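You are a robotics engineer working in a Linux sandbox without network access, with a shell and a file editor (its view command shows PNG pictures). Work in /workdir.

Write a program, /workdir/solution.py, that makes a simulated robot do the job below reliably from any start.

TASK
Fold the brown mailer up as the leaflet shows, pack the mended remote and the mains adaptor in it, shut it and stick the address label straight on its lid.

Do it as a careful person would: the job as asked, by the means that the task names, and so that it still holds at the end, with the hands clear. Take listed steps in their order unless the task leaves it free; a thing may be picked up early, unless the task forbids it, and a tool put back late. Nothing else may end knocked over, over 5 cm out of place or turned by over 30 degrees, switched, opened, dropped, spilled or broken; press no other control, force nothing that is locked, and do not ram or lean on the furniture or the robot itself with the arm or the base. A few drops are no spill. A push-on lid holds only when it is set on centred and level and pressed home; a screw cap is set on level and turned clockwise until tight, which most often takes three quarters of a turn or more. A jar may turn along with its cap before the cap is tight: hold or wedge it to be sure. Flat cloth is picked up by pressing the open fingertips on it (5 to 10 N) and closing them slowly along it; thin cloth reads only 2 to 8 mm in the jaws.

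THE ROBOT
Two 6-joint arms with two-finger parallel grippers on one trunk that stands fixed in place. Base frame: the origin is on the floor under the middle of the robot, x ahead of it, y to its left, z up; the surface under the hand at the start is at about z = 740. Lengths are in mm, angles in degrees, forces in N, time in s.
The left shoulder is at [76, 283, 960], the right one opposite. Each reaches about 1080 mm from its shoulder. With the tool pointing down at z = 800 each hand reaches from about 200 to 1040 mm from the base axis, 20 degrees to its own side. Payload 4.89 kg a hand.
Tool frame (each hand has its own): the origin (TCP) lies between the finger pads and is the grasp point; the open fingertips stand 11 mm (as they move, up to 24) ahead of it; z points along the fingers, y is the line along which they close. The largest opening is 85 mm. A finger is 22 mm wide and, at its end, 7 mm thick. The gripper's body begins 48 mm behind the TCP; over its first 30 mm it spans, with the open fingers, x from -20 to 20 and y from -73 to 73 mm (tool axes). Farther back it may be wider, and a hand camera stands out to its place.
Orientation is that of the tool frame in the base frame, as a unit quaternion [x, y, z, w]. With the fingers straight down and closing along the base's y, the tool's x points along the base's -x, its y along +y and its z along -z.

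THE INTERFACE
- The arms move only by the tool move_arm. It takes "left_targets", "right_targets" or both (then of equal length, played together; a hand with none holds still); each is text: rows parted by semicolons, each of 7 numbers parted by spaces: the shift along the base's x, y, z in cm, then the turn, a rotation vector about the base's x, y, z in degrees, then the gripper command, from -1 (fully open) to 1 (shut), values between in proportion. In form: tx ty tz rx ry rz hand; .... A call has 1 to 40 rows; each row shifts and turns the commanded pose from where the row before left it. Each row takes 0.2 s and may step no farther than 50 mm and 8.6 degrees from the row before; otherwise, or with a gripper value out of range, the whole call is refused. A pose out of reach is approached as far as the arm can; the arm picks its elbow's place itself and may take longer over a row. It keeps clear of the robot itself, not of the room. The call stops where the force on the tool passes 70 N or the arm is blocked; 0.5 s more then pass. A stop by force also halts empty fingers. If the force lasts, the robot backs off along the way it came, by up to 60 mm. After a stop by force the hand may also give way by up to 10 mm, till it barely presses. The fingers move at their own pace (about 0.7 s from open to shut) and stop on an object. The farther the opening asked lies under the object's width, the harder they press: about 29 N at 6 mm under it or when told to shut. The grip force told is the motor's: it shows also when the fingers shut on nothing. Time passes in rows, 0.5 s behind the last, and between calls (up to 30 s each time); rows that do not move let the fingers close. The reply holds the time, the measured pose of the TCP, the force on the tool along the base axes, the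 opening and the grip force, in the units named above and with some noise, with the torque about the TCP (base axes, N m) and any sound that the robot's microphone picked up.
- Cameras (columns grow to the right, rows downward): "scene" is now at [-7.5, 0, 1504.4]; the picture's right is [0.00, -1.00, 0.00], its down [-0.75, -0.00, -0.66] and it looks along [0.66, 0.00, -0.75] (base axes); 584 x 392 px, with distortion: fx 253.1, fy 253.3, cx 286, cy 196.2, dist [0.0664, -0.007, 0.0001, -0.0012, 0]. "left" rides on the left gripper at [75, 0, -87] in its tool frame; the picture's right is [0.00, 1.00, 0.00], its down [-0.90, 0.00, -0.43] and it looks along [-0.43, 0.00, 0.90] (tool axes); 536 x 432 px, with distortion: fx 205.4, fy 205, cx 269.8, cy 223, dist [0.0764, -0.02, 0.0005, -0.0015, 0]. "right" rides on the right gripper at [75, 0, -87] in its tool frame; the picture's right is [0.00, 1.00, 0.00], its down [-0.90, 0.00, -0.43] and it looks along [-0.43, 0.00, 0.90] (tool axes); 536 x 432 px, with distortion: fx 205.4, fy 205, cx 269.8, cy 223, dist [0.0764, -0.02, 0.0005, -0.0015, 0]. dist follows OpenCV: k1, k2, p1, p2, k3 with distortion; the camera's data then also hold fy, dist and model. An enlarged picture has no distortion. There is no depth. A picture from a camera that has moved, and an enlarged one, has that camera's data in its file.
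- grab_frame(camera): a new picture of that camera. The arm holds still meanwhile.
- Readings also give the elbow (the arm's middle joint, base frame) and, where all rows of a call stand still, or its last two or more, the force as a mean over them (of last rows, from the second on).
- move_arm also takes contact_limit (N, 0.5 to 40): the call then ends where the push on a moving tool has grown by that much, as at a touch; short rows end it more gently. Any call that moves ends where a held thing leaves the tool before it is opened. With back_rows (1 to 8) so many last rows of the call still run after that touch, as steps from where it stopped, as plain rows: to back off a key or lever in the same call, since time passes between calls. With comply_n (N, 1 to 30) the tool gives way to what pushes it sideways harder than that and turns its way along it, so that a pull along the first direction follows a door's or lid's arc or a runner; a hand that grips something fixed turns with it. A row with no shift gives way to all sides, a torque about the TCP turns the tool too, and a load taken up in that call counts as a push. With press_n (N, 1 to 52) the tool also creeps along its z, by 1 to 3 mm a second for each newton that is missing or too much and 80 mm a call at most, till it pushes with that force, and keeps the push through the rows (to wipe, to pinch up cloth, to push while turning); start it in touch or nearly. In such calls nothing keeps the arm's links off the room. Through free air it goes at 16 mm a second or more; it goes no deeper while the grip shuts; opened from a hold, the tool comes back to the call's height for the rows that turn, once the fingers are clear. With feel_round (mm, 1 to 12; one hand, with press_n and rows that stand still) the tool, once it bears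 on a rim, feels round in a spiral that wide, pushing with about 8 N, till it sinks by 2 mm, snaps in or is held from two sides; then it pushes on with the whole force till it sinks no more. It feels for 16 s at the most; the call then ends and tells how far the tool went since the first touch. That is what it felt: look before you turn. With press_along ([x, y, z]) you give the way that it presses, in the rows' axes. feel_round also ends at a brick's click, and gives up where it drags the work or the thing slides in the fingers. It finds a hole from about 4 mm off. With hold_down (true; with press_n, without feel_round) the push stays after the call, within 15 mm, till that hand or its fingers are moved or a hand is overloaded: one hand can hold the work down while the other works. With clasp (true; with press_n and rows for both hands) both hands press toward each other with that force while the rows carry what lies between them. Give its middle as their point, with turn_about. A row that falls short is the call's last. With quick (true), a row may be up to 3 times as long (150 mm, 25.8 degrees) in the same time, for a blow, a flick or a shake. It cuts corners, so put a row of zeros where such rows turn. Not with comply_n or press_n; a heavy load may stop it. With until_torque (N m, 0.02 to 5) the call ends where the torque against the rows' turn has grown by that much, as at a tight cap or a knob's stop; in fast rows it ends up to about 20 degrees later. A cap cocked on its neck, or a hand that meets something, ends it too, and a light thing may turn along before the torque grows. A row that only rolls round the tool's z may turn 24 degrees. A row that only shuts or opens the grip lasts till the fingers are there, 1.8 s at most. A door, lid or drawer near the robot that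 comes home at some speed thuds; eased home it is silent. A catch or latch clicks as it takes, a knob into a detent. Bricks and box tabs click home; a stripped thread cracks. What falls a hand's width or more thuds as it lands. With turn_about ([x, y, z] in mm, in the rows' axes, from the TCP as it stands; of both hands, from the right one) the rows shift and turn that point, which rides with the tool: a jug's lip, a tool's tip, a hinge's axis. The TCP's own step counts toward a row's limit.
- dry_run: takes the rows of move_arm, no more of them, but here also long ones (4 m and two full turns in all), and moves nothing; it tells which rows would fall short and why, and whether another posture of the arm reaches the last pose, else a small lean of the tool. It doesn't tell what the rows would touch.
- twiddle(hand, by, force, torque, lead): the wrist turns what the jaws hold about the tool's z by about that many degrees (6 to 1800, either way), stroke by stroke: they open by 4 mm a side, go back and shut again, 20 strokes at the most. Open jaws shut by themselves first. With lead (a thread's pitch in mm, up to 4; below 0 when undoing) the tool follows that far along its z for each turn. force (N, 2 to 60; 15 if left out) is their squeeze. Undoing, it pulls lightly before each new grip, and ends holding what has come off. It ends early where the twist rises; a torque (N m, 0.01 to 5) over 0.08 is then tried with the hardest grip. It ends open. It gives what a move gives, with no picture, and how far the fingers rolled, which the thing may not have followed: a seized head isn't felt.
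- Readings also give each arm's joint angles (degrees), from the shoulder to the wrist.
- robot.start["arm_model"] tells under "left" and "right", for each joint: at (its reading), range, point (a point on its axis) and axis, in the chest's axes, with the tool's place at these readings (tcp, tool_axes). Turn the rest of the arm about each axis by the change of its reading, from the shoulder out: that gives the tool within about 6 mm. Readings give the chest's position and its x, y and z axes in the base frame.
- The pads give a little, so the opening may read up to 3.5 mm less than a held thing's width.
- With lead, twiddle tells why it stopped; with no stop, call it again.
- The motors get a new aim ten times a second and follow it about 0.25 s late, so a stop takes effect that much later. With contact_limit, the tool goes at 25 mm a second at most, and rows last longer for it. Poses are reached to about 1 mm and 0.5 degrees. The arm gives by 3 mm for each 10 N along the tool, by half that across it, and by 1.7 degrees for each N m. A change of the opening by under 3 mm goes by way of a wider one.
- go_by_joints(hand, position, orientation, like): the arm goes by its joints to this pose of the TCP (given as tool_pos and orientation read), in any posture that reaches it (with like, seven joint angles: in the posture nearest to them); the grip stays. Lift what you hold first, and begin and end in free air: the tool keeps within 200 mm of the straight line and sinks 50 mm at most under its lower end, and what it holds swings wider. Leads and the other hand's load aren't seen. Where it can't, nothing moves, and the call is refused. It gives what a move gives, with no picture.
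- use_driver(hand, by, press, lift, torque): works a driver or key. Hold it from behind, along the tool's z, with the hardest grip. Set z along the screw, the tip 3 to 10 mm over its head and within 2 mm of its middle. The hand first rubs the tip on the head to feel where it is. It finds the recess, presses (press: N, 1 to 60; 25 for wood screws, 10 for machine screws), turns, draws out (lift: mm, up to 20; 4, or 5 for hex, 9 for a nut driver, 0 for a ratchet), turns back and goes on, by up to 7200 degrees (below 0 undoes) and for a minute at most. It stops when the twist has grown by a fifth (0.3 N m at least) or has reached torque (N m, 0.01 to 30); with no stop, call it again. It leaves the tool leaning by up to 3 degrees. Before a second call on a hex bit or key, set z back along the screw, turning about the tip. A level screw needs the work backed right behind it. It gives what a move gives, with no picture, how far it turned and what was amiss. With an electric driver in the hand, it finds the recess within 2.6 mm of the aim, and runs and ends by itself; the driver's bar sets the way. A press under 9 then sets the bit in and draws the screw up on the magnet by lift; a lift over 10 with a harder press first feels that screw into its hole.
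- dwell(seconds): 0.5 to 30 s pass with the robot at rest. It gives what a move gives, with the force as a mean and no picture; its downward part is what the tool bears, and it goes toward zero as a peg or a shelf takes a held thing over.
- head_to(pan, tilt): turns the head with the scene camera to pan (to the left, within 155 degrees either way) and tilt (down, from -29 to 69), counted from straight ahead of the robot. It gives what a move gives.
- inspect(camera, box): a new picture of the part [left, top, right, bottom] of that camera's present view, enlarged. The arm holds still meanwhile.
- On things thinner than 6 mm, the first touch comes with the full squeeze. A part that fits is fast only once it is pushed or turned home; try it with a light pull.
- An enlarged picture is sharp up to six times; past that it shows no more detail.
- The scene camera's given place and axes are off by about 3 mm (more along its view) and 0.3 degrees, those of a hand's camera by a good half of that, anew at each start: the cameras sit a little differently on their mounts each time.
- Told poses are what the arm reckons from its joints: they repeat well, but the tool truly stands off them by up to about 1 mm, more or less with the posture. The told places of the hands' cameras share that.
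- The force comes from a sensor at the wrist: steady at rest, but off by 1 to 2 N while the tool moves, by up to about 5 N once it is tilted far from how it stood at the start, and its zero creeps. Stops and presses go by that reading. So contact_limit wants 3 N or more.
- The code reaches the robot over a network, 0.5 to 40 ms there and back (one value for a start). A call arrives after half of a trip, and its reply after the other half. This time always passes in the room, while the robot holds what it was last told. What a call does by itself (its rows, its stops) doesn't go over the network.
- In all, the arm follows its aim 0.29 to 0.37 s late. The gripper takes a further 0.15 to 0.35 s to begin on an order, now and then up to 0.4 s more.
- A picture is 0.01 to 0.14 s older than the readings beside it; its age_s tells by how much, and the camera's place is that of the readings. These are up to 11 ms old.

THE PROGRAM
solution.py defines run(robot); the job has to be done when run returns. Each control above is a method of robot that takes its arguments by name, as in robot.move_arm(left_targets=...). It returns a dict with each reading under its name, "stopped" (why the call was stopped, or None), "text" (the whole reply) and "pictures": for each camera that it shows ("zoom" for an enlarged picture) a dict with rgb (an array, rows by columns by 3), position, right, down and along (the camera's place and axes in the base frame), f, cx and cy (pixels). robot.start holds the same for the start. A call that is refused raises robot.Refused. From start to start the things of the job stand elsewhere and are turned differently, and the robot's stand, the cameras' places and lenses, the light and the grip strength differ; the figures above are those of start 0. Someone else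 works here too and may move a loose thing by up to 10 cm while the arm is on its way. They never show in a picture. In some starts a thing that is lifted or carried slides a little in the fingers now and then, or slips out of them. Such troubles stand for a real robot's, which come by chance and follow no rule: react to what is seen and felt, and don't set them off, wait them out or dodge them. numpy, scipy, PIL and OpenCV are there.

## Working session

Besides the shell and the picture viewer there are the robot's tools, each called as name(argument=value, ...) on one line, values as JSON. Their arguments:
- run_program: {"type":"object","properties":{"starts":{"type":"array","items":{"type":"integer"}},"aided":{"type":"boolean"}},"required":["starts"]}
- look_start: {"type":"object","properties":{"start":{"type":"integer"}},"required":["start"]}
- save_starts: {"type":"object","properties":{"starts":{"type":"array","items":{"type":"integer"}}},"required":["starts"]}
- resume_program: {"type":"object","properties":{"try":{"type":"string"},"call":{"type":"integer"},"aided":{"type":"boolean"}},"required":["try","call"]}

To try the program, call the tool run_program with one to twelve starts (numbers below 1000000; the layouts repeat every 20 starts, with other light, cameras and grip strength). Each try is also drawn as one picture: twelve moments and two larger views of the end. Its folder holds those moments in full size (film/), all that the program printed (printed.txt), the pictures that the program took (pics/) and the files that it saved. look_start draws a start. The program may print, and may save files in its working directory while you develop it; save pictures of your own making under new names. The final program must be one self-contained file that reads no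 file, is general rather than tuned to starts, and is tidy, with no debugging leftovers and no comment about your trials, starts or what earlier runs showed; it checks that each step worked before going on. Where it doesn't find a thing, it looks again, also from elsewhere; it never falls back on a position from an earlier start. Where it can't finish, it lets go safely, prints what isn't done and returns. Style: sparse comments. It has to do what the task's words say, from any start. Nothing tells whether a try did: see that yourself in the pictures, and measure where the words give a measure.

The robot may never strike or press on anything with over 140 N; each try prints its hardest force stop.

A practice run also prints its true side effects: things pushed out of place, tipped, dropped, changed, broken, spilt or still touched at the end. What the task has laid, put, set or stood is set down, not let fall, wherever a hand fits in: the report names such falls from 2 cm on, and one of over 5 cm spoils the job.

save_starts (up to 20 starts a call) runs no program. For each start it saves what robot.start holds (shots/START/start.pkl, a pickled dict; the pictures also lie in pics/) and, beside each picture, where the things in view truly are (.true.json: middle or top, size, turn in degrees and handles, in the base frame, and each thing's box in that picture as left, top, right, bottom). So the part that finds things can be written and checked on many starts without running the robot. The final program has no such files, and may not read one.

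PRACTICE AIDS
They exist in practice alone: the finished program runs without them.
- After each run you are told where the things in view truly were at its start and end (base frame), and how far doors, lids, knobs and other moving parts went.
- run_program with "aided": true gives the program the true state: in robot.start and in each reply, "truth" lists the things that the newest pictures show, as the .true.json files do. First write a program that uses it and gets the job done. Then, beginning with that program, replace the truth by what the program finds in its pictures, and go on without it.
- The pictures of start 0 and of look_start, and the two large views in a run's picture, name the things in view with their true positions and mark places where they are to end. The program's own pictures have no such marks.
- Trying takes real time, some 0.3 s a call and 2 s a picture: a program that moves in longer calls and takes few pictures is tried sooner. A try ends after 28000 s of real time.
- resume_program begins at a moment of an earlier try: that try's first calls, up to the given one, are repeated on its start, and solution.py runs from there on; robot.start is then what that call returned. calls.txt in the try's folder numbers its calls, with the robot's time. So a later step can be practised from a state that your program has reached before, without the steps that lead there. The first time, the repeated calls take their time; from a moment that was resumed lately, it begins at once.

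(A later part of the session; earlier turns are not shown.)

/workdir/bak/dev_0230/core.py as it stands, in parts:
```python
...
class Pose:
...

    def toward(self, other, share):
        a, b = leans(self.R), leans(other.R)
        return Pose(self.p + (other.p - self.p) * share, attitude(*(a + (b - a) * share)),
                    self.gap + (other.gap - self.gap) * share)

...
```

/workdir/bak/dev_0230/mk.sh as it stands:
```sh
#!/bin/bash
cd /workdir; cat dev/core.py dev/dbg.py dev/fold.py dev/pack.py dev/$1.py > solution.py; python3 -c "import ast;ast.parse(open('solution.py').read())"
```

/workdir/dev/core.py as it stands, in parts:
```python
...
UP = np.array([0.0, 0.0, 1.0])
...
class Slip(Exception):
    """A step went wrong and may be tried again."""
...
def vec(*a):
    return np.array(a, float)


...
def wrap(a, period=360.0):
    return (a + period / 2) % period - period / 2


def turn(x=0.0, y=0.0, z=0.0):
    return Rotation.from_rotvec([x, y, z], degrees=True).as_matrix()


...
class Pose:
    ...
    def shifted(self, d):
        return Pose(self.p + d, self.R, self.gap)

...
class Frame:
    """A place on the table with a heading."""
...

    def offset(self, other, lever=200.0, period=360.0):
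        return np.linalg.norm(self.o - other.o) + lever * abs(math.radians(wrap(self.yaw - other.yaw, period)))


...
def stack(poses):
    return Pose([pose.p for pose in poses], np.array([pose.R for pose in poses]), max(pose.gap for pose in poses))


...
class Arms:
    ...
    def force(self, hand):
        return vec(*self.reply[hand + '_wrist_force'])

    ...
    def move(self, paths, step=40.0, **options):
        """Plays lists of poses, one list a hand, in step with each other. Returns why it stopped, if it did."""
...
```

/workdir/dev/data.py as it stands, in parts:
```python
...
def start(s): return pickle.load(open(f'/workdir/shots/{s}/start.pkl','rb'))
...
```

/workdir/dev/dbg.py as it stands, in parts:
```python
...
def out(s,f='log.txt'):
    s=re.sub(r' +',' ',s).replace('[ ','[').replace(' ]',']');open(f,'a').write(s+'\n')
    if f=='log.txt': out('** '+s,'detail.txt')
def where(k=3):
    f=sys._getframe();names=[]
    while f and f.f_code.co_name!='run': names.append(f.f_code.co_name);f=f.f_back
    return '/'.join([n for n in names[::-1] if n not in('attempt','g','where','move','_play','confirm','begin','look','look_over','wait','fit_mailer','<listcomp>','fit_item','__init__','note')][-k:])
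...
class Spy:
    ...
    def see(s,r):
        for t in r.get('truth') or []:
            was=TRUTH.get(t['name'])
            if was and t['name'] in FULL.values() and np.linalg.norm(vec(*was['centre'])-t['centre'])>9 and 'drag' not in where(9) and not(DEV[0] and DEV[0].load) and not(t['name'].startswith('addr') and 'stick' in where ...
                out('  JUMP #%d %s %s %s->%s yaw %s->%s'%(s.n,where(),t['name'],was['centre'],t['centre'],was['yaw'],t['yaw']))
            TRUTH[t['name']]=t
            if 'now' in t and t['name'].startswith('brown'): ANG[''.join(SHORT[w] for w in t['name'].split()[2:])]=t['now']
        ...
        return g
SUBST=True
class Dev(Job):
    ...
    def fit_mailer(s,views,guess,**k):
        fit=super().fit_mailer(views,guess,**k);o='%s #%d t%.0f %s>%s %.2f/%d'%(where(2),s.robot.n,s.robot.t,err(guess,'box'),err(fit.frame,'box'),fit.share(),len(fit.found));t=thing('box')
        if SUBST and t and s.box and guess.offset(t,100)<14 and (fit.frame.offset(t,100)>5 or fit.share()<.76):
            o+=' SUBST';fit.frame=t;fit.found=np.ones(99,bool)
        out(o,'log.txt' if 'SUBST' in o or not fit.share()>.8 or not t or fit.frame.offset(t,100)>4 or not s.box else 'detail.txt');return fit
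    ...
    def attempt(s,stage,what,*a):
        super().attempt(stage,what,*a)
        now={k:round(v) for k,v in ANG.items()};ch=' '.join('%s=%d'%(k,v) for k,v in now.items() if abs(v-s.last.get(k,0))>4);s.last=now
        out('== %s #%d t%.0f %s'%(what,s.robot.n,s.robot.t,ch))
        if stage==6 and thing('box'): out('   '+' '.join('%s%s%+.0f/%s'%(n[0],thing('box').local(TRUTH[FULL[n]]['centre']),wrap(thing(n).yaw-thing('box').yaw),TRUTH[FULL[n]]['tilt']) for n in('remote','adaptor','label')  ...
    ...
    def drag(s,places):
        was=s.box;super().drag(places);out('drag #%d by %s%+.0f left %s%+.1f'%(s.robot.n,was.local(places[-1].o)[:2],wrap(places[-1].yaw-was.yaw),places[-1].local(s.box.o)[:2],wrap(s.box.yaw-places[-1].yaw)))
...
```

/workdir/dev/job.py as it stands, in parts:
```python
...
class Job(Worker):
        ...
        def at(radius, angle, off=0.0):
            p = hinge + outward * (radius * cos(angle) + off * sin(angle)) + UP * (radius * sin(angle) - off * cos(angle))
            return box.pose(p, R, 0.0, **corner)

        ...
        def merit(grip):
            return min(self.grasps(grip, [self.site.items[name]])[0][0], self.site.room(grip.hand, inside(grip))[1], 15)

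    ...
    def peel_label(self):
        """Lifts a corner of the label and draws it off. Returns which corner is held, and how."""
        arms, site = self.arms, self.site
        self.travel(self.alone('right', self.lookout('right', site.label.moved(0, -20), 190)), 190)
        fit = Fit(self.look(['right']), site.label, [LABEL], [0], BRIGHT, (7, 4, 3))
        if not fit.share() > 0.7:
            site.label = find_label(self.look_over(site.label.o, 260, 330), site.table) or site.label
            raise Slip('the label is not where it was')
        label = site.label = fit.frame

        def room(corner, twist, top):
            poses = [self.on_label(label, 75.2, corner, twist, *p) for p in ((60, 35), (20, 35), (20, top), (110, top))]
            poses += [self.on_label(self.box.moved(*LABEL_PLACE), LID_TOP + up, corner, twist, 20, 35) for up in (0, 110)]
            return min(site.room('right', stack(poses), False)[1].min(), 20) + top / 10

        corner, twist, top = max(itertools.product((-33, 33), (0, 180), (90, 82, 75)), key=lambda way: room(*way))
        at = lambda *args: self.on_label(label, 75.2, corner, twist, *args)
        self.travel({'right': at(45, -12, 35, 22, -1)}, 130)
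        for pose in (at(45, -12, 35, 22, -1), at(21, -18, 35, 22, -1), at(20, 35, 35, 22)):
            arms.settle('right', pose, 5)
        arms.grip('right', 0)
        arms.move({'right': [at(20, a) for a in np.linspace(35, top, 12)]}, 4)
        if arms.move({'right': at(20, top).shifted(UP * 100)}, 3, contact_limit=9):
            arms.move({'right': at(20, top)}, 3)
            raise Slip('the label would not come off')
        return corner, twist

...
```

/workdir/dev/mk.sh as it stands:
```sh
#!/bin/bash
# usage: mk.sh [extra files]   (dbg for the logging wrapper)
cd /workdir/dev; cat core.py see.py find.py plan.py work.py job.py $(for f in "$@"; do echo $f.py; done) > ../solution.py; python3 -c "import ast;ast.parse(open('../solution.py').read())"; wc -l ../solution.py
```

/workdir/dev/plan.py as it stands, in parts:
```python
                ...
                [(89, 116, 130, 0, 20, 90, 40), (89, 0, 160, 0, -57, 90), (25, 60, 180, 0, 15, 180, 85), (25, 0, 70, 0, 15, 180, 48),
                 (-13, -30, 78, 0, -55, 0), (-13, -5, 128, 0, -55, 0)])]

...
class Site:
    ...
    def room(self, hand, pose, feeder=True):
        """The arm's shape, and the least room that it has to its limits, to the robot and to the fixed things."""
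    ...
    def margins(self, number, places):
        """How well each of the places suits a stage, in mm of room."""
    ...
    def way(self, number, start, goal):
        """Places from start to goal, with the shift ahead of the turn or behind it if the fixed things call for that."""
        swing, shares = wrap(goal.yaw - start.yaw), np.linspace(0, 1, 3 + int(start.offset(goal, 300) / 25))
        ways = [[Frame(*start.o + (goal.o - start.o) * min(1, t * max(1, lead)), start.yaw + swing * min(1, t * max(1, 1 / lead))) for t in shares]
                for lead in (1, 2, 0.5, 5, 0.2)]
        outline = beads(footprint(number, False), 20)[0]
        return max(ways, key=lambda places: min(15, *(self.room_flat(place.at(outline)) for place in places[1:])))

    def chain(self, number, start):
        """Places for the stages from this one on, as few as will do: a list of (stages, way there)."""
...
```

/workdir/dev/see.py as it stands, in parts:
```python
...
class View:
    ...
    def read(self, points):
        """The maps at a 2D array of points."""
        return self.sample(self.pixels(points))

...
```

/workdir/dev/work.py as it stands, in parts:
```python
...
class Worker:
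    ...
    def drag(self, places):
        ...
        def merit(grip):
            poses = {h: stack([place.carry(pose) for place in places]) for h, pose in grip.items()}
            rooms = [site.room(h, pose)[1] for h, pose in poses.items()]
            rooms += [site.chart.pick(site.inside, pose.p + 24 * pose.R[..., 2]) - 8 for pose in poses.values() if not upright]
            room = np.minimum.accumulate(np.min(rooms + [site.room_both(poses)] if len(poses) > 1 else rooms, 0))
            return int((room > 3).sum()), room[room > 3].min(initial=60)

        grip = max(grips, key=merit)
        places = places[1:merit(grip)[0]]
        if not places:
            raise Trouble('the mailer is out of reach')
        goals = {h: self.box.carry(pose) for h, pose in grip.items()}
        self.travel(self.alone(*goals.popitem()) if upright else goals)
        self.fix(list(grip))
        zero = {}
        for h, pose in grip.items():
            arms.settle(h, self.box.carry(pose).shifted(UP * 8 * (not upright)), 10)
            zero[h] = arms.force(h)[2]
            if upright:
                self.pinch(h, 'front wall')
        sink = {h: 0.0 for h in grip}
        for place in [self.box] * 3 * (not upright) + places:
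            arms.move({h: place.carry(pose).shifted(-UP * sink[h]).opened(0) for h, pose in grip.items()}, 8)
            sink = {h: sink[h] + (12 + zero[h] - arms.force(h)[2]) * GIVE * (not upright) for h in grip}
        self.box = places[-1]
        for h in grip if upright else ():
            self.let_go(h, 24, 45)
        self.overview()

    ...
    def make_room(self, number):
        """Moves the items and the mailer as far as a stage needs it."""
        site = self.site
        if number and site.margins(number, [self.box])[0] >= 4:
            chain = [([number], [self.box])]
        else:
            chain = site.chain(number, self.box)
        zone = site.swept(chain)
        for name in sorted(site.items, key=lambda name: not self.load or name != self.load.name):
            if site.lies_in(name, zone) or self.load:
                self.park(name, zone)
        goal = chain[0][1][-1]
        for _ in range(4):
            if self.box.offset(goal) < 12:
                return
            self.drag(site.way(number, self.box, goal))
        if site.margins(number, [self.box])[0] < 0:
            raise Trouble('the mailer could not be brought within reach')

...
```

```bash
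cd /workdir/dev; python3 - <<'E'
s=open('job.py').read()
s=s.replace("return min(site.room('right', stack(poses), False)[1].min(), 20) + top / 10","return min(site.room('right', stack(poses), False)[1].min(), 20) + top / 10 + corner / 8")
s=s.replace("itertools.product((-33, 33), (0, 180), (90, 82, 75))","itertools.product((-36, 36), (0, 180), (90, 82, 75))")
old=s[s.index("        if arms.move({'right': at(20, top).shifted(UP * 100)}, 3, contact_limit=9):"):s.index("        return corner, twist")]
new='''        start, zero = arms.aim['right'], arms.force('right')
        for up, roll in ((2, 0), (4, 3), (7, 4), (12, 4), (100, 0)):
            Q = turn(*label.R @ vec(0, -roll * np.sign(corner), 0))
            arms.move({'right': Pose(start.p + UP * up, Q @ start.R, 0)}, 3)
            if up == 12 and (zero - arms.force('right'))[2] > 8:
                arms.move({'right': start}, 3)
                raise Slip('the label would not come off')
'''
s=s.replace(old,new)
open('job.py','w').write(s)
s=open('work.py').read()
s=s.replace("""        places = places[1:merit(grip)[0]]
""","""        places = places[1:min(merit(grip)[0], 99 if upright else 10)]
""")
s=s.replace("""        self.box = places[-1]
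""","""        self.box = self.box.toward(places[-1], 1 if upright else 0.72)
""")
s=s.replace("""        goal = chain[0][1][-1]
        for _ in range(4):
            if self.box.offset(goal) < 12:
                return
            self.drag(site.way(number, self.box, goal))
""","""        stages, (*_, goal) = chain[0]
        for _ in range(8):
            off = self.box.offset(goal)
            if off < 12 or off < 30 and min(site.margins(k, [self.box])[0] for k in stages) > 10:
                return
            self.drag(site.way(number, self.box, self.box.toward(goal, 1 if 'front' in self.angles else 1 + min(0.35, 15 / off))))
""")
open('work.py','w').write(s)
s=open('core.py').read()
s=s.replace("""    def offset(self, other""","""    def toward(self, other, share):
        return Frame(*self.o + (other.o - self.o) * share, self.yaw + wrap(other.yaw - self.yaw) * share)

    def offset(self, other""")
open('core.py','w').write(s)
s=open('plan.py').read()
s=s.replace("(-13, -30, 78, 0, -55, 0), (-13, -5, 128, 0, -55, 0)","(56, -30, 78, 0, -55, 0), (56, -5, 128, 0, -55, 0)")
open('plan.py','w').write(s)
s=open('dbg.py').read()
s=s.replace("out('== %s #%d t%.0f %s'%(what,s.robot.n,s.robot.t,ch))","out('== %s #%d t%.0f %s'%(what,s.robot.n,s.robot.t,ch));out('grip %s %s'%(s.arms.reply['left_grip_force'],s.arms.reply['right_grip_force']),'detail.txt')")
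s=s.replace("and not(t['name'].startswith('addr') and 'stick' in where(9))","and not(t['name'].startswith('addr') and 'label' in where(9))")
open('dbg.py','w').write(s)
E
(python3 fake.py 0 1 2 3 4 5 6 7 8 9 > /tmp/f1.txt 2>&1 & python3 fake.py 10 11 12 13 14 15 16 17 18 19 > /tmp/f2.txt 2>&1; wait); cat /tmp/f1.txt /tmp/f2.txt | cut -c1-330
```

```text
0 t824 p0 p0 d0 {}
1 t925 p0 p0 d0 d0 d0 d5 d7 {'raise_back/settle:R': 2, 'raise_back/hold/settle:R': 2, 'raise_back/hold:R': 2, 'raise_back/hold/bear:R': 2, 'raise_back/hold/push:R': 2, 'raise_front/fold_over:L': -11}
2 t889 p0 p0 d0 d0 d6 {}
3 t998 p0 p0 d0 d0 d3 d3 d3 d5 d7 {}
4 t835 p0 p0 d0 {}
5 t862 p0 p0 d0 d0 {'raise_front/fold_over:L': 1, 'stick_label/let_go:R': 1, 'press_label/travel/rise:R': 1}
6 t856 p0 p0 d0 d0 {'rise:L': -16, 'pack/pick/travel:L': -2, 'pack/pick/settle:L': -2, 'pack/travel/rise:L': -2}
7 t831 p0 p0 d1 {}
8 t868 p0 p0 d0 d0 d0 {'raise_back/travel:S': 1, 'raise_back/settle:S': 2}
9 t965 p0 p0 d0 d3 d3 d3 d5 d7 {'stick_label/let_go:R': 2}
10 t834 p0 p0 d0 {'raise_back/settle:R': 1, 'raise_back/hold/settle:R': 1, 'raise_back/hold:R': 1, 'raise_back/hold/bear:R': 1, 'raise_back/hold/push:R': 1}
11 t876 p0 p0 d0 d0 d6 {'raise_back/travel:R': 0, 'raise_back/settle:R': -3, 'raise_back/hold/settle:R': -3, 'raise_back/hold:R': -3, 'raise_back/hold/bear:R': -3, 'raise_back/hold/push:R': -3}
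12 t1021 p0 p0 d0 d3 d3 d3 d3 d3 d5 d7 {'w/drag/travel:S': -6, 'w/drag/settle:S': -5}
13 t900 p0 p0 d0 d0 d5 {'raise_front/fold_over:L': -4, 'raise_front/fold_over:S': 0, 'stick_label/let_go:R': -6, 'press_label/travel/rise:R': -5}
14 t845 p0 p0 d0 d0 {'raise_back/settle:R': 0, 'raise_back/hold/settle:R': 0, 'raise_back/hold:R': 0, 'raise_back/hold/bear:R': 0, 'raise_back/hold/push:R': 0}
15 t827 p0 d0 d0 {'raise_back/travel:S': -15, 'raise_back/settle:S': -15, 'raise_back/hold/settle:S': -11}
16 t859 p0 p0 d0 d0 {}
17 t945 p0 p0 d0 d0 d0 d5 d7 {}
18 t906 p0 p0 d0 d0 d0 d0 {'raise_back/settle:R': 1, 'raise_back/hold/settle:R': 1, 'raise_back/hold:R': 1, 'raise_back/hold/bear:R': 1, 'raise_back/hold/push:R': 1, 'pack/pick/travel:L': -4, 'pack/pick/settle:L': -4, 'pack/travel/rise:L': -4}
19 t866 p0 p0 d0 d0 {}
```

```bash
cd /workdir/dev; python3 - <<'E'
s=open('dbg.py').read()
s=s.replace("o+=' SUBST';fit.frame=t;fit.found=np.ones(99,bool)","o+=' SUBST?'")
s=s.replace("out('== %s #%d t%.0f %s'%(what,s.robot.n,s.robot.t,ch))","out('== %s #%d t%.0f %s'%(what,s.robot.n,s.robot.t,ch));out('wall %.0f'%(time.time()-T0),'detail.txt')").replace("SUBST=True","SUBST=True;T0=time.time()")
open('dbg.py','w').write(s)
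E
./mk.sh dbg; cp -r /workdir/dev /workdir/bak/dev_0430
```

```text
1514 ../solution.py
```

run_program(starts=[1,2,3,6,7,12,15,18], aided=true)

```text
start 1: the program ran to its end; ended at 1211 s after 596 calls; force stops 0; side effects: none; picture: runs/056_start1/film.png
truly, at the start (base frame, mm): brown mailer middle [626.0, 85.0, 741.0], turned -51.0 degrees; mended remote middle [556.0, 398.0, 748.0], turned -31.0 degrees; brown mailer inside top [629.0, 87.0, 743.0], turned -51.0 degrees; mains adaptor middle [365.0, 296.0, 751.0], turned -59.0 degrees; address label middle [869.0, -36.0, 815.0], turned -62.0 degrees; brown mailer right front ear middle [634.0, -68.0, 741.0], turned to -0.0 degrees (shut 90.0, open 0.0); brown mailer front wall middle [555.0, 27.0, 741.0], turned to 0.0 degrees (shut 90.0, open 0.0); brown mailer left inner wall middle [497.0, 244.0, 741.0], turned to 0.0 degrees (shut 90.0, open 0.0); brown mailer left wall top middle [519.0, 217.0, 741.0], turned to 0.0 degrees (shut 90.0, open 0.0); brown mailer left back ear middle [618.0, 238.0, 741.0], turned to 0.0 degrees (shut 90.0, open 0.0); brown mailer right outer wall middle [710.0, -19.0, 741.0], turned to -0.0 degrees (shut 90.0, open 0.0); brown mailer right wall top middle [732.0, -47.0, 741.0], turned to 0.0 degrees (shut 90.0, open 0.0); brown mailer left lid wing middle [696.0, 288.0, 741.0], turned to 0.0 degrees (shut 90.0, open 0.0); brown mailer left outer wall middle [542.0, 189.0, 741.0], turned to -0.0 degrees (shut 90.0, open 0.0); brown mailer right inner wall middle [755.0, -74.0, 741.0], turned to 0.0 degrees (shut 90.0, open 0.0); brown mailer left front ear middle [478.0, 124.0, 741.0], turned to -0.0 degrees (shut 90.0, open 0.0)
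truly, at the end (base frame, mm): brown mailer middle [506.0, 164.0, 741.0], turned -92.0 degrees; address label middle [505.0, 145.0, 806.0], turned -91.0 degrees; brown mailer left wall top middle [509.0, 262.0, 806.0], turned to 93.9 degrees (shut 90.0, open 0.0); brown mailer lid middle [506.0, 164.0, 804.0], turned to 91.2 degrees (shut 90.0, open 0.0); brown mailer left lid wing middle [509.0, 252.0, 780.0], turned to 93.8 degrees (shut 90.0, open 0.0); brown mailer left front ear middle [473.0, 263.0, 775.0], turned to 89.5 degrees (shut 90.0, open 0.0); brown mailer left outer wall middle [509.0, 265.0, 774.0], turned to 89.6 degrees (shut 90.0, open 0.0); brown mailer left inner wall middle [509.0, 258.0, 774.0], turned to 85.4 degrees (shut 90.0, open 0.0); brown mailer right wall top middle [503.0, 67.0, 806.0], turned to 91.1 degrees (shut 90.0, open 0.0); brown mailer front wall middle [444.0, 166.0, 774.0], turned to 85.1 degrees (shut 90.0, open 0.0); brown mailer tuck flap middle [449.0, 166.0, 773.0], turned to 88.3 degrees (shut 90.0, open 0.0); brown mailer back wall middle [564.0, 163.0, 774.0], turned to 91.1 degrees (shut 90.0, open 0.0); brown mailer right lid wing middle [504.0, 75.0, 780.0], turned to 90.4 degrees (shut 90.0, open 0.0); brown mailer right inner wall middle [503.0, 71.0, 774.0], turned to 88.3 degrees (shut 90.0, open 0.0); brown mailer right outer wall middle [503.0, 63.0, 774.0], turned to 89.6 degrees (shut 90.0, open 0.0); brown mailer right front ear middle [467.0, 68.0, 775.0], turned to 89.5 degrees (shut 90.0, open 0.0)
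truly, parts that move: brown mailer right front ear turns from 90 (shut) to 0 (open) degrees: -0 at the start, -24.5 to 151.1 on the way, 89.5 at the end; brown mailer front wall turns from 90 (shut) to 0 (open) degrees: 0 at the start, 0 to 145.3 on the way, 85.1 at the end; brown mailer left inner wall turns from 90 (shut) to 0 (open) degrees: 0 at the start, -0.1 to 87.8 on the way, 85.4 at the end; brown mailer left wall top turns from 90 (shut) to 0 (open) degrees: 0 at the start, 0 to 94.3 on the way, 93.9 at the end; brown mailer left back ear turns from 90 (shut) to 0 (open) degrees: 0 at the start, -62.3 to 150.4 on the way, 89.5 at the end; brown mailer right outer wall turns from 90 (shut) to 0 (open) degrees: -0 at the start, -0.1 to 90.7 on the way, 89.6 at the end; brown mailer right wall top turns from 90 (shut) to 0 (open) degrees: 0 at the start, 0 to 92.6 on the way, 91.1 at the end; brown mailer left lid wing turns from 90 (shut) to 0 (open) degrees: 0 at the start, 0 to 160 on the way, 93.8 at the end

start 2: the program ran to its end; ended at 1027 s after 504 calls; force stops 0; side effects: none; picture: runs/056_start2/film.png
truly, at the start (base frame, mm): brown mailer middle [636.0, -42.0, 741.0], turned -25.0 degrees; mended remote middle [407.0, 119.0, 748.0], turned 126.0 degrees; brown mailer inside top [638.0, -38.0, 743.0], turned -25.0 degrees; mains adaptor middle [527.0, 221.0, 751.0], turned -167.0 degrees; address label middle [838.0, -332.0, 815.0], turned -32.0 degrees; brown mailer right front ear middle [711.0, -176.0, 741.0], turned to -0.0 degrees (shut 90.0, open 0.0); label feeder middle [858.0, -301.0, 777.0], turned -32.0 degrees; brown mailer front wall middle [598.0, -125.0, 741.0], turned to 0.0 degrees (shut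 90.0, open 0.0); brown mailer right outer wall middle [757.0, -98.0, 741.0], turned to -0.0 degrees (shut 90.0, open 0.0); brown mailer right wall top middle [790.0, -113.0, 741.0], turned to 0.0 degrees (shut 90.0, open 0.0); brown mailer right inner wall middle [822.0, -127.0, 741.0], turned to 0.0 degrees (shut 90.0, open 0.0); brown mailer left lid wing middle [608.0, 171.0, 741.0], turned to 0.0 degrees (shut 90.0, open 0.0); brown mailer tuck flap middle [747.0, 201.0, 741.0], turned to -0.0 degrees (shut 90.0, open 0.0); brown mailer right back ear middle [786.0, -12.0, 741.0], turned to 0.0 degrees (shut 90.0, open 0.0); brown mailer lid middle [712.0, 123.0, 741.0], turned to -0.0 degrees (shut 90.0, open 0.0); brown mailer left back ear middle [561.0, 92.0, 741.0], turned to 0.0 degrees (shut 90.0, open 0.0)
truly, at the end (base frame, mm): brown mailer middle [533.0, -77.0, 741.0], turned -65.0 degrees; mended remote middle [554.0, -67.0, 751.0], turned -154.0 degrees; mains adaptor middle [513.0, -88.0, 754.0], turned 26.0 degrees; address label middle [838.0, -332.0, 815.0], turned -32.0 degrees; brown mailer lid middle [546.0, -70.0, 844.0], turned to 47.4 degrees (shut 90.0, open 0.0); brown mailer tuck flap middle [481.0, -101.0, 880.0], turned to 45.4 degrees (shut 90.0, open 0.0); brown mailer left lid wing middle [494.0, 2.0, 827.0], turned to 93.9 degrees (shut 90.0, open 0.0); brown mailer right lid wing middle [570.0, -158.0, 827.0], turned to 90.0 degrees (shut 90.0, open 0.0); brown mailer left wall top middle [491.0, 12.0, 806.0], turned to 93.6 degrees (shut 90.0, open 0.0); brown mailer right wall top middle [575.0, -165.0, 807.0], turned to 88.1 degrees (shut 90.0, open 0.0); brown mailer back wall middle [586.0, -52.0, 774.0], turned to 91.2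 degrees (shut 90.0, open 0.0); brown mailer left outer wall middle [490.0, 15.0, 774.0], turned to 89.6 degrees (shut 90.0, open 0.0); brown mailer left front ear middle [459.0, -4.0, 775.0], turned to 89.5 degrees (shut 90.0, open 0.0); brown mailer right inner wall middle [573.0, -162.0, 775.0], turned to 91.3 degrees (shut 90.0, open 0.0); brown mailer right outer wall middle [576.0, -168.0, 774.0], turned to 89.6 degrees (shut 90.0, open 0.0); brown mailer front wall middle [477.0, -103.0, 774.0], turned to 85.1 degrees (shut 90.0, open 0.0)
truly, parts that move: brown mailer right front ear turns from 90 (shut) to 0 (open) degrees: -0 at the start, -19.2 to 150.3 on the way, 89.5 at the end; brown mailer front wall turns from 90 (shut) to 0 (open) degrees: 0 at the start, 0 to 143.4 on the way, 85.1 at the end; brown mailer right outer wall turns from 90 (shut) to 0 (open) degrees: -0 at the start, -0 to 90.6 on the way, 89.6 at the end; brown mailer right wall top turns from 90 (shut) to 0 (open) degrees: 0 at the start, 0 to 91 on the way, 88.1 at the end; brown mailer right inner wall turns from 90 (shut) to 0 (open) degrees: 0 at the start, -0.1 to 108.9 on the way, 91.3 at the end; brown mailer left lid wing turns from 90 (shut) to 0 (open) degrees: 0 at the start, 0 to 160.2 on the way, 93.9 at the end; brown mailer tuck flap turns from 90 (shut) to 0 (open) degrees: -0 at the start, -0 to 91.8 on the way, 45.4 at the end; brown mailer right back ear turns from 90 (shut) to 0 (open) degrees: 0 at the start, -48.2 to 150.4 on the way, 89.5 at the end

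start 3: the program ran to its end; ended at 942 s after 486 calls; force stops 2, the hardest at 72 N; side effects: none; picture: runs/056_start3/film.png
truly, at the start (base frame, mm): brown mailer middle [406.0, -357.0, 741.0], turned -128.0 degrees; mended remote middle [282.0, -109.0, 748.0], turned 95.0 degrees; brown mailer inside top [409.0, -359.0, 743.0], turned -128.0 degrees; mains adaptor middle [654.0, -195.0, 751.0], turned 176.0 degrees; address label middle [394.0, -762.0, 815.0], turned -55.0 degrees; brown mailer right back ear middle [402.0, -510.0, 741.0], turned to 0.0 degrees (shut 90.0, open 0.0); brown mailer right outer wall middle [325.0, -463.0, 741.0], turned to -0.0 degrees (shut 90.0, open 0.0); brown mailer right lid wing middle [481.0, -558.0, 741.0], turned to 0.0 degrees (shut 90.0, open 0.0); brown mailer right wall top middle [303.0, -491.0, 741.0], turned to 0.0 degrees (shut 90.0, open 0.0); brown mailer back wall middle [479.0, -413.0, 741.0], turned to -0.0 degrees (shut 90.0, open 0.0); brown mailer right inner wall middle [281.0, -519.0, 741.0], turned to 0.0 degrees (shut 90.0, open 0.0); brown mailer lid middle [550.0, -467.0, 741.0], turned to -0.0 degrees (shut 90.0, open 0.0); brown mailer right front ear middle [259.0, -400.0, 741.0], turned to -0.0 degrees (shut 90.0, open 0.0); label feeder middle [425.0, -741.0, 777.0], turned -55.0 degrees; brown mailer front wall middle [334.0, -301.0, 741.0], turned to 0.0 degrees (shut 90.0, open 0.0); brown mailer tuck flap middle [618.0, -520.0, 741.0], turned to -0.0 degrees (shut 90.0, open 0.0)
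truly, at the end (base frame, mm): brown mailer middle [494.0, -318.0, 741.0], turned -115.0 degrees; mended remote middle [288.0, -652.0, 748.0], turned -75.0 degrees; brown mailer inside top [498.0, -319.0, 743.0], turned -115.0 degrees; address label middle [394.0, -762.0, 815.0], turned -55.0 degrees; brown mailer right lid wing middle [557.0, -447.0, 848.0], turned to 89.8 degrees (shut 90.0, open 0.0); brown mailer tuck flap middle [660.0, -396.0, 870.0], turned to 51.8 degrees (shut 90.0, open 0.0); brown mailer left lid wing middle [633.0, -286.0, 848.0], turned to 93.9 degrees (shut 90.0, open 0.0); brown mailer lid middle [602.0, -369.0, 825.0], turned to -66.1 degrees (shut 90.0, open 0.0); brown mailer right wall top middle [452.0, -406.0, 806.0], turned to 92.5 degrees (shut 90.0, open 0.0); brown mailer left front ear middle [487.0, -178.0, 772.0], turned to -10.0 degrees (shut 90.0, open 0.0); brown mailer right back ear middle [485.0, -421.0, 775.0], turned to 89.5 degrees (shut 90.0, open 0.0); brown mailer left back ear middle [613.0, -241.0, 771.0], turned to -28.8 degrees (shut 90.0, open 0.0); brown mailer right outer wall middle [451.0, -409.0, 774.0], turned to 89.5 degrees (shut 90.0, open 0.0); brown mailer right inner wall middle [454.0, -403.0, 774.0], turned to 86.8 degrees (shut 90.0, open 0.0); brown mailer back wall middle [550.0, -344.0, 774.0], turned to 84.8 degrees (shut 90.0, open 0.0); brown mailer left outer wall middle [551.0, -197.0, 742.0], turned to 0.1 degrees (shut 90.0, open 0.0)
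truly, parts that move: brown mailer right back ear turns from 90 (shut) to 0 (open) degrees: 0 at the start, -64.5 to 150.4 on the way, 89.5 at the end; brown mailer right outer wall turns from 90 (shut) to 0 (open) degrees: -0 at the start, -0 to 90.6 on the way, 89.5 at the end; brown mailer right lid wing turns from 90 (shut) to 0 (open) degrees: 0 at the start, 0 to 160.2 on the way, 89.8 at the end; brown mailer right wall top turns from 90 (shut) to 0 (open) degrees: 0 at the start, 0 to 94.2 on the way, 92.5 at the end; brown mailer back wall turns from 90 (shut) to 0 (open) degrees: -0 at the start, -0.1 to 156.9 on the way, 84.8 at the end; brown mailer right inner wall turns from 90 (shut) to 0 (open) degrees: 0 at the start, 0 to 107.2 on the way, 86.8 at the end; brown mailer lid turns from 90 (shut) to 0 (open) degrees: -0 at the start, -112.5 to 75.4 on the way, -66.1 at the end; brown mailer right front ear turns from 90 (shut) to 0 (open) degrees: -0 at the start, -24.2 to 151.1 on the way, 89.5 at the end

start 6: the program ran to its end; ended at 1112 s after 545 calls; force stops 0; side effects: none; picture: runs/056_start6/film.png
truly, at the start (base frame, mm): brown mailer middle [600.0, -42.0, 741.0], turned -60.0 degrees; mended remote middle [404.0, 143.0, 748.0], turned 122.0 degrees; brown mailer inside top [604.0, -40.0, 743.0], turned -60.0 degrees; mains adaptor middle [584.0, 263.0, 751.0], turned 78.0 degrees; address label middle [891.0, -183.0, 815.0], turned -51.0 degrees; brown mailer right front ear middle [585.0, -195.0, 741.0], turned to -0.0 degrees (shut 90.0, open 0.0); brown mailer right inner wall middle [703.0, -219.0, 741.0], turned to 0.0 degrees (shut 90.0, open 0.0); brown mailer right wall top middle [686.0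, -189.0, 741.0], turned to 0.0 degrees (shut 90.0, open 0.0); brown mailer right outer wall middle [668.0, -158.0, 741.0], turned to 0.0 degrees (shut 90.0, open 0.0); brown mailer front wall middle [522.0, -88.0, 741.0], turned to 0.0 degrees (shut 90.0, open 0.0); brown mailer right back ear middle [741.0, -104.0, 741.0], turned to 0.0 degrees (shut 90.0, open 0.0); brown mailer back wall middle [680.0, 4.0, 741.0], turned to -0.0 degrees (shut 90.0, open 0.0); brown mailer left lid wing middle [701.0, 147.0, 741.0], turned to 0.0 degrees (shut 90.0, open 0.0); brown mailer right lid wing middle [815.0, -49.0, 741.0], turned to 0.0 degrees (shut 90.0, open 0.0); brown mailer left front ear middle [460.0, 19.0, 741.0], turned to -0.0 degrees (shut 90.0, open 0.0); label feeder middle [920.0, -160.0, 777.0], turned -51.0 degrees
truly, at the end (base frame, mm): brown mailer middle [517.0, -1.0, 741.0], turned -67.0 degrees; address label middle [529.0, -16.0, 806.0], turned -65.0 degrees; brown mailer left wall top middle [478.0, 89.0, 806.0], turned to 94.0 degrees (shut 90.0, open 0.0); brown mailer right wall top middle [555.0, -91.0, 807.0], turned to 89.5 degrees (shut 90.0, open 0.0); brown mailer left lid wing middle [483.0, 80.0, 780.0], turned to 93.7 degrees (shut 90.0, open 0.0); brown mailer lid middle [517.0, -1.0, 804.0], turned to 91.2 degrees (shut 90.0, open 0.0); brown mailer left outer wall middle [477.0, 92.0, 774.0], turned to 89.6 degrees (shut 90.0, open 0.0); brown mailer left inner wall middle [480.0, 85.0, 774.0], turned to 85.4 degrees (shut 90.0, open 0.0); brown mailer left front ear middle [446.0, 75.0, 775.0], turned to 89.5 degrees (shut 90.0, open 0.0); brown mailer right lid wing middle [553.0, -83.0, 780.0], turned to 89.8 degrees (shut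 90.0, open 0.0); brown mailer right outer wall middle [557.0, -94.0, 774.0], turned to 89.6 degrees (shut 90.0, open 0.0); brown mailer right inner wall middle [554.0, -87.0, 775.0], turned to 89.9 degrees (shut 90.0, open 0.0); brown mailer back wall middle [570.0, 22.0, 774.0], turned to 91.1 degrees (shut 90.0, open 0.0); brown mailer right front ear middle [523.0, -105.0, 775.0], turned to 89.5 degrees (shut 90.0, open 0.0); brown mailer tuck flap middle [465.0, -23.0, 773.0], turned to 88.3 degrees (shut 90.0, open 0.0); brown mailer front wall middle [460.0, -25.0, 774.0], turned to 85.1 degrees (shut 90.0, open 0.0)
truly, parts that move: brown mailer right front ear turns from 90 (shut) to 0 (open) degrees: -0 at the start, -20 to 150 on the way, 89.5 at the end; brown mailer right inner wall turns from 90 (shut) to 0 (open) degrees: 0 at the start, 0 to 109.9 on the way, 89.9 at the end; brown mailer right wall top turns from 90 (shut) to 0 (open) degrees: 0 at the start, 0 to 91.7 on the way, 89.5 at the end; brown mailer right outer wall turns from 90 (shut) to 0 (open) degrees: 0 at the start, 0 to 90.6 on the way, 89.6 at the end; brown mailer front wall turns from 90 (shut) to 0 (open) degrees: 0 at the start, 0 to 143.7 on the way, 85.1 at the end; brown mailer right back ear turns from 90 (shut) to 0 (open) degrees: 0 at the start, -59.6 to 150.1 on the way, 89.5 at the end; brown mailer back wall turns from 90 (shut) to 0 (open) degrees: -0 at the start, -0.1 to 155.4 on the way, 91.1 at the end; brown mailer left lid wing turns from 90 (shut) to 0 (open) degrees: 0 at the start, 0 to 159.9 on the way, 93.7 at the end

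start 7: the program ran to its end; ended at 935 s after 459 calls; force stops 0; side effects: none; picture: runs/056_start7/film.png
truly, at the start (base frame, mm): brown mailer middle [525.0, 72.0, 741.0], turned -73.0 degrees; mended remote middle [320.0, 217.0, 748.0], turned -74.0 degrees; brown mailer inside top [529.0, 73.0, 743.0], turned -73.0 degrees; mains adaptor middle [587.0, 349.0, 751.0], turned -79.0 degrees; address label middle [752.0, -268.0, 815.0], turned -44.0 degrees; brown mailer right inner wall middle [584.0, -124.0, 741.0], turned to 0.0 degrees (shut 90.0, open 0.0); brown mailer right wall top middle [574.0, -91.0, 741.0], turned to 0.0 degrees (shut 90.0, open 0.0); brown mailer right outer wall middle [563.0, -56.0, 741.0], turned to -0.0 degrees (shut 90.0, open 0.0); brown mailer right front ear middle [474.0, -73.0, 741.0], turned to -0.0 degrees (shut 90.0, open 0.0); brown mailer right back ear middle [647.0, -21.0, 741.0], turned to 0.0 degrees (shut 90.0, open 0.0); brown mailer left lid wing middle [667.0, 233.0, 741.0], turned to 0.0 degrees (shut 90.0, open 0.0); brown mailer left back ear middle [576.0, 216.0, 741.0], turned to 0.0 degrees (shut 90.0, open 0.0); brown mailer front wall middle [438.0, 45.0, 741.0], turned to 0.0 degrees (shut 90.0, open 0.0); brown mailer back wall middle [613.0, 98.0, 741.0], turned to -0.0 degrees (shut 90.0, open 0.0); brown mailer right lid wing middle [732.0, 15.0, 741.0], turned to 0.0 degrees (shut 90.0, open 0.0); label feeder middle [778.0, -241.0, 777.0], turned -44.0 degrees
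truly, at the end (base frame, mm): brown mailer middle [567.0, 99.0, 741.0], turned -63.0 degrees; mended remote middle [587.0, 108.0, 751.0], turned 27.0 degrees; brown mailer inside top [571.0, 101.0, 743.0], turned -63.0 degrees; mains adaptor middle [547.0, 88.0, 754.0], turned -152.0 degrees; address label middle [752.0, -268.0, 815.0], turned -44.0 degrees; brown mailer tuck flap middle [544.0, 87.0, 917.0], turned to -3.6 degrees (shut 90.0, open 0.0); brown mailer lid middle [592.0, 112.0, 850.0], turned to 46.1 degrees (shut 90.0, open 0.0); brown mailer right lid wing middle [616.0, 24.0, 835.0], turned to 89.7 degrees (shut 90.0, open 0.0); brown mailer left lid wing middle [536.0, 182.0, 835.0], turned to 93.7 degrees (shut 90.0, open 0.0); brown mailer right wall top middle [612.0, 12.0, 807.0], turned to 90.4 degrees (shut 90.0, open 0.0); brown mailer left wall top middle [523.0, 186.0, 807.0], turned to 89.3 degrees (shut 90.0, open 0.0); brown mailer back wall middle [623.0, 127.0, 774.0], turned to 84.4 degrees (shut 90.0, open 0.0); brown mailer right inner wall middle [610.0, 16.0, 774.0], turned to 89.0 degrees (shut 90.0, open 0.0); brown mailer right outer wall middle [613.0, 9.0, 774.0], turned to 89.5 degrees (shut 90.0, open 0.0); brown mailer left outer wall middle [521.0, 189.0, 774.0], turned to 89.5 degrees (shut 90.0, open 0.0); brown mailer left front ear middle [491.0, 170.0, 775.0], turned to 89.5 degrees (shut 90.0, open 0.0)
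truly, parts that move: brown mailer right inner wall turns from 90 (shut) to 0 (open) degrees: 0 at the start, 0 to 110 on the way, 89 at the end; brown mailer right wall top turns from 90 (shut) to 0 (open) degrees: 0 at the start, 0 to 92.5 on the way, 90.4 at the end; brown mailer right outer wall turns from 90 (shut) to 0 (open) degrees: -0 at the start, -0 to 90.7 on the way, 89.5 at the end; brown mailer right front ear turns from 90 (shut) to 0 (open) degrees: -0 at the start, -20.5 to 150.8 on the way, 89.5 at the end; brown mailer right back ear turns from 90 (shut) to 0 (open) degrees: 0 at the start, -60.7 to 149.8 on the way, 89.5 at the end; brown mailer left lid wing turns from 90 (shut) to 0 (open) degrees: 0 at the start, 0 to 159.4 on the way, 93.7 at the end; brown mailer left back ear turns from 90 (shut) to 0 (open) degrees: 0 at the start, -60.7 to 151.2 on the way, 89.5 at the end; brown mailer front wall turns from 90 (shut) to 0 (open) degrees: 0 at the start, 0 to 143.8 on the way, 84.3 at the end

start 12: the program ran to its end; ended at 762 s after 397 calls; force stops 1, the hardest at 70 N; side effects: px mailer right side is still touched; px mailer right inner is still touched; picture: runs/056_start12/film.png
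truly, at the start (base frame, mm): brown mailer middle [386.0, -367.0, 741.0], turned -58.0 degrees; mended remote middle [326.0, -78.0, 748.0], turned -120.0 degrees; brown mailer inside top [389.0, -365.0, 743.0], turned -58.0 degrees; mains adaptor middle [548.0, -78.0, 751.0], turned 77.0 degrees; address label middle [438.0, -739.0, 815.0], turned -87.0 degrees; brown mailer right outer wall middle [457.0, -480.0, 741.0], turned to -0.0 degrees (shut 90.0, open 0.0); brown mailer right front ear middle [375.0, -519.0, 741.0], turned to -0.0 degrees (shut 90.0, open 0.0); brown mailer right wall top middle [476.0, -510.0, 741.0], turned to 0.0 degrees (shut 90.0, open 0.0); brown mailer right inner wall middle [495.0, -540.0, 741.0], turned to 0.0 degrees (shut 90.0, open 0.0); brown mailer front wall middle [308.0, -415.0, 741.0], turned to 0.0 degrees (shut 90.0, open 0.0); brown mailer right back ear middle [528.0, -423.0, 741.0], turned to 0.0 degrees (shut 90.0, open 0.0); brown mailer left lid wing middle [479.0, -174.0, 741.0], turned to 0.0 degrees (shut 90.0, open 0.0); brown mailer back wall middle [463.0, -318.0, 741.0], turned to -0.0 degrees (shut 90.0, open 0.0); brown mailer tuck flap middle [612.0, -224.0, 741.0], turned to -0.0 degrees (shut 90.0, open 0.0); label feeder middle [475.0, -737.0, 777.0], turned -87.0 degrees; brown mailer right lid wing middle [600.0, -366.0, 741.0], turned to 0.0 degrees (shut 90.0, open 0.0)
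truly, at the end (base frame, mm): brown mailer middle [441.0, -383.0, 1028.0], turned -84.0 degrees; mended remote middle [290.0, -603.0, 748.0], turned 32.0 degrees; mains adaptor middle [293.0, -767.0, 751.0], turned 77.0 degrees; address label middle [438.0, -739.0, 815.0], turned -87.0 degrees; brown mailer right inner wall middle [474.0, -469.0, 1062.0], turned to 101.5 degrees (shut 90.0, open 0.0); brown mailer right outer wall middle [473.0, -479.0, 1061.0], turned to 89.4 degrees (shut 90.0, open 0.0); brown mailer right wall top middle [495.0, -471.0, 1086.0], turned to 72.2 degrees (shut 90.0, open 0.0); brown mailer right front ear middle [447.0, -476.0, 1086.0], turned to 89.4 degrees (shut 90.0, open 0.0); brown mailer left wall top middle [423.0, -216.0, 1012.0], turned to 0.8 degrees (shut 90.0, open 0.0); brown mailer left outer wall middle [427.0, -251.0, 1015.0], turned to 0.0 degrees (shut 90.0, open 0.0); brown mailer left inner wall middle [420.0, -181.0, 1009.0], turned to 0.6 degrees (shut 90.0, open 0.0); brown mailer left front ear middle [399.0, -258.0, 1083.0], turned to -7.8 degrees (shut 90.0, open 0.0); brown mailer left back ear middle [503.0, -259.0, 987.0], turned to -28.0 degrees (shut 90.0, open 0.0); brown mailer back wall middle [509.0, -378.0, 1009.0], turned to 83.2 degrees (shut 90.0, open 0.0); brown mailer front wall middle [416.0, -380.0, 1093.0], turned to 84.1 degrees (shut 90.0, open 0.0); brown mailer right lid wing middle [605.0, -456.0, 1036.0], turned to 90.1 degrees (shut 90.0, open 0.0)
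truly, parts that move: brown mailer right outer wall turns from 90 (shut) to 0 (open) degrees: -0 at the start, -0 to 90.6 on the way, 89.4 at the end; brown mailer right front ear turns from 90 (shut) to 0 (open) degrees: -0 at the start, -20.5 to 150 on the way, 89.4 at the end; brown mailer right wall top turns from 90 (shut) to 0 (open) degrees: 0 at the start, -0.2 to 89 on the way, 72.2 at the end; brown mailer right inner wall turns from 90 (shut) to 0 (open) degrees: 0 at the start, 0 to 102.6 on the way, 101.5 at the end; brown mailer front wall turns from 90 (shut) to 0 (open) degrees: 0 at the start, 0 to 143.9 on the way, 84.1 at the end; brown mailer right back ear turns from 90 (shut) to 0 (open) degrees: 0 at the start, -60.5 to 150.9 on the way, 89.4 at the end; brown mailer left lid wing turns from 90 (shut) to 0 (open) degrees: 0 at the start, 0 to 158.5 on the way, 92.9 at the end; brown mailer back wall turns from 90 (shut) to 0 (open) degrees: -0 at the start, -0.1 to 155.6 on the way, 83.2 at the end
solution.py:523: RuntimeWarning: invalid value encountered in divide
  return search(views, Chart(table, (-120, -120), (900, 620), 5.0), CARD, points, normals / np.sqrt(dot(normals, normals)), 0 * i, yaws)

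start 15: the program ran to its end; ended at 979 s after 491 calls; force stops 1, the hardest at 70 N; side effects: none; picture: runs/056_start15/film.png
truly, at the start (base frame, mm): brown mailer middle [643.0, -144.0, 741.0], turned -46.0 degrees; mended remote middle [427.0, 112.0, 748.0], turned -20.0 degrees; brown mailer inside top [646.0, -141.0, 743.0], turned -46.0 degrees; mains adaptor middle [676.0, 231.0, 751.0], turned -2.0 degrees; address label middle [879.0, -406.0, 815.0], turned -14.0 degrees; brown mailer right front ear middle [664.0, -296.0, 741.0], turned to -0.0 degrees (shut 90.0, open 0.0); brown mailer left lid wing middle [695.0, 64.0, 741.0], turned to 0.0 degrees (shut 90.0, open 0.0); brown mailer left back ear middle [622.0, 8.0, 741.0], turned to 0.0 degrees (shut 90.0, open 0.0); brown mailer left inner wall middle [501.0, 3.0, 741.0], turned to 0.0 degrees (shut 90.0, open 0.0); brown mailer left wall top middle [526.0, -22.0, 741.0], turned to 0.0 degrees (shut 90.0, open 0.0); brown mailer left outer wall middle [551.0, -48.0, 741.0], turned to -0.0 degrees (shut 90.0, open 0.0); brown mailer right wall top middle [761.0, -266.0, 741.0], turned to 0.0 degrees (shut 90.0, open 0.0); brown mailer right inner wall middle [785.0, -291.0, 741.0], turned to 0.0 degrees (shut 90.0, open 0.0); brown mailer right outer wall middle [736.0, -240.0, 741.0], turned to -0.0 degrees (shut 90.0, open 0.0); brown mailer front wall middle [577.0, -207.0, 741.0], turned to 0.0 degrees (shut 90.0, open 0.0); brown mailer lid middle [774.0, -18.0, 741.0], turned to -0.0 degrees (shut 90.0, open 0.0)
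truly, at the end (base frame, mm): brown mailer middle [564.0, -48.0, 741.0], turned -53.0 degrees; mended remote middle [564.0, 272.0, 748.0], turned -44.0 degrees; brown mailer inside top [567.0, -45.0, 743.0], turned -53.0 degrees; mains adaptor middle [703.0, 263.0, 751.0], turned -59.0 degrees; address label middle [879.0, -406.0, 815.0], turned -14.0 degrees; brown mailer right lid wing middle [708.0, -52.0, 846.0], turned to 90.5 degrees (shut 90.0, open 0.0); brown mailer left lid wing middle [603.0, 91.0, 845.0], turned to 93.8 degrees (shut 90.0, open 0.0); brown mailer left wall top middle [506.0, 31.0, 806.0], turned to 93.9 degrees (shut 90.0, open 0.0); brown mailer right wall top middle [622.0, -126.0, 806.0], turned to 92.2 degrees (shut 90.0, open 0.0); brown mailer tuck flap middle [713.0, 63.0, 865.0], turned to 51.6 degrees (shut 90.0, open 0.0); brown mailer lid middle [660.0, 24.0, 822.0], turned to -69.2 degrees (shut 90.0, open 0.0); brown mailer left back ear middle [534.0, 52.0, 775.0], turned to 89.5 degrees (shut 90.0, open 0.0); brown mailer left outer wall middle [504.0, 33.0, 774.0], turned to 89.6 degrees (shut 90.0, open 0.0); brown mailer right back ear middle [650.0, -105.0, 775.0], turned to 89.5 degrees (shut 90.0, open 0.0); brown mailer left inner wall middle [508.0, 28.0, 774.0], turned to 85.5 degrees (shut 90.0, open 0.0); brown mailer left front ear middle [477.0, 10.0, 775.0], turned to 89.5 degrees (shut 90.0, open 0.0)
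truly, parts that move: brown mailer right front ear turns from 90 (shut) to 0 (open) degrees: -0 at the start, -20.4 to 150.4 on the way, 89.5 at the end; brown mailer left lid wing turns from 90 (shut) to 0 (open) degrees: 0 at the start, 0 to 160.6 on the way, 93.8 at the end; brown mailer left back ear turns from 90 (shut) to 0 (open) degrees: 0 at the start, -65.6 to 150.6 on the way, 89.5 at the end; brown mailer left inner wall turns from 90 (shut) to 0 (open) degrees: 0 at the start, -0.1 to 99.3 on the way, 85.5 at the end; brown mailer left wall top turns from 90 (shut) to 0 (open) degrees: 0 at the start, 0 to 94.1 on the way, 93.9 at the end; brown mailer left outer wall turns from 90 (shut) to 0 (open) degrees: -0 at the start, -0.1 to 90.6 on the way, 89.6 at the end; brown mailer right wall top turns from 90 (shut) to 0 (open) degrees: 0 at the start, 0 to 94 on the way, 92.2 at the end; brown mailer right inner wall turns from 90 (shut) to 0 (open) degrees: 0 at the start, -0.1 to 110.1 on the way, 87.1 at the end

start 18: the program ran to its end; ended at 1051 s after 538 calls; force stops 2, the hardest at 70 N; side effects: none; picture: runs/056_start18/film.png
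truly, at the start (base frame, mm): brown mailer middle [618.0, 110.0, 741.0], turned -149.0 degrees; mended remote middle [401.0, 235.0, 748.0], turned -52.0 degrees; brown mailer inside top [620.0, 107.0, 743.0], turned -149.0 degrees; mains adaptor middle [593.0, 347.0, 751.0], turned -45.0 degrees; address label middle [817.0, -290.0, 815.0], turned -76.0 degrees; brown mailer right lid wing middle [613.0, -104.0, 741.0], turned to 0.0 degrees (shut 90.0, open 0.0); brown mailer right back ear middle [558.0, -30.0, 741.0], turned to 0.0 degrees (shut 90.0, open 0.0); brown mailer right inner wall middle [442.0, 6.0, 741.0], turned to -0.0 degrees (shut 90.0, open 0.0); brown mailer right wall top middle [472.0, 24.0, 741.0], turned to -0.0 degrees (shut 90.0, open 0.0); brown mailer right outer wall middle [503.0, 42.0, 741.0], turned to -0.0 degrees (shut 90.0, open 0.0); brown mailer lid middle [711.0, -45.0, 741.0], turned to -0.0 degrees (shut 90.0, open 0.0); brown mailer left front ear middle [678.0, 251.0, 741.0], turned to -0.0 degrees (shut 90.0, open 0.0); brown mailer front wall middle [571.0, 189.0, 741.0], turned to 0.0 degrees (shut 90.0, open 0.0); brown mailer back wall middle [665.0, 32.0, 741.0], turned to -0.0 degrees (shut 90.0, open 0.0); brown mailer tuck flap middle [755.0, -120.0, 741.0], turned to -0.0 degrees (shut 90.0, open 0.0); brown mailer right front ear middle [465.0, 125.0, 741.0], turned to -0.0 degrees (shut 90.0, open 0.0)
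truly, at the end (base frame, mm): brown mailer middle [508.0, 112.0, 741.0], turned -82.0 degrees; mended remote middle [894.0, -112.0, 748.0], turned -45.0 degrees; brown mailer inside top [512.0, 113.0, 743.0], turned -82.0 degrees; mains adaptor middle [598.0, 419.0, 751.0], turned -45.0 degrees; address label middle [817.0, -290.0, 815.0], turned -76.0 degrees; brown mailer right lid wing middle [630.0, 38.0, 848.0], turned to 90.1 degrees (shut 90.0, open 0.0); brown mailer tuck flap middle [689.0, 136.0, 871.0], turned to 52.1 degrees (shut 90.0, open 0.0); brown mailer left wall top middle [495.0, 209.0, 806.0], turned to 92.7 degrees (shut 90.0, open 0.0); brown mailer lid middle [626.0, 128.0, 825.0], turned to -66.1 degrees (shut 90.0, open 0.0); brown mailer left lid wing middle [607.0, 215.0, 848.0], turned to 92.9 degrees (shut 90.0, open 0.0); brown mailer right wall top middle [521.0, 16.0, 806.0], turned to 92.1 degrees (shut 90.0, open 0.0); brown mailer left front ear middle [460.0, 205.0, 775.0], turned to 89.5 degrees (shut 90.0, open 0.0); brown mailer left inner wall middle [496.0, 206.0, 774.0], turned to 86.7 degrees (shut 90.0, open 0.0); brown mailer left outer wall middle [495.0, 213.0, 774.0], turned to 89.5 degrees (shut 90.0, open 0.0); brown mailer left back ear middle [530.0, 214.0, 775.0], turned to 89.5 degrees (shut 90.0, open 0.0); brown mailer right back ear middle [556.0, 20.0, 775.0], turned to 89.5 degrees (shut 90.0, open 0.0)
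truly, parts that move: brown mailer right lid wing turns from 90 (shut) to 0 (open) degrees: 0 at the start, 0 to 159.7 on the way, 90.1 at the end; brown mailer right back ear turns from 90 (shut) to 0 (open) degrees: 0 at the start, -63.4 to 150.8 on the way, 89.5 at the end; brown mailer right inner wall turns from 90 (shut) to 0 (open) degrees: -0 at the start, -0 to 108.6 on the way, 87.2 at the end; brown mailer right wall top turns from 90 (shut) to 0 (open) degrees: -0 at the start, -0 to 93.6 on the way, 92.1 at the end; brown mailer right outer wall turns from 90 (shut) to 0 (open) degrees: -0 at the start, -0 to 90.6 on the way, 89.5 at the end; brown mailer lid turns from 90 (shut) to 0 (open) degrees: -0 at the start, -109.1 to 81.4 on the way, -66.1 at the end; brown mailer left front ear turns from 90 (shut) to 0 (open) degrees: -0 at the start, -18.5 to 150.9 on the way, 89.5 at the end; brown mailer front wall turns from 90 (shut) to 0 (open) degrees: 0 at the start, 0 to 143.1 on the way, 85.3 at the end
```

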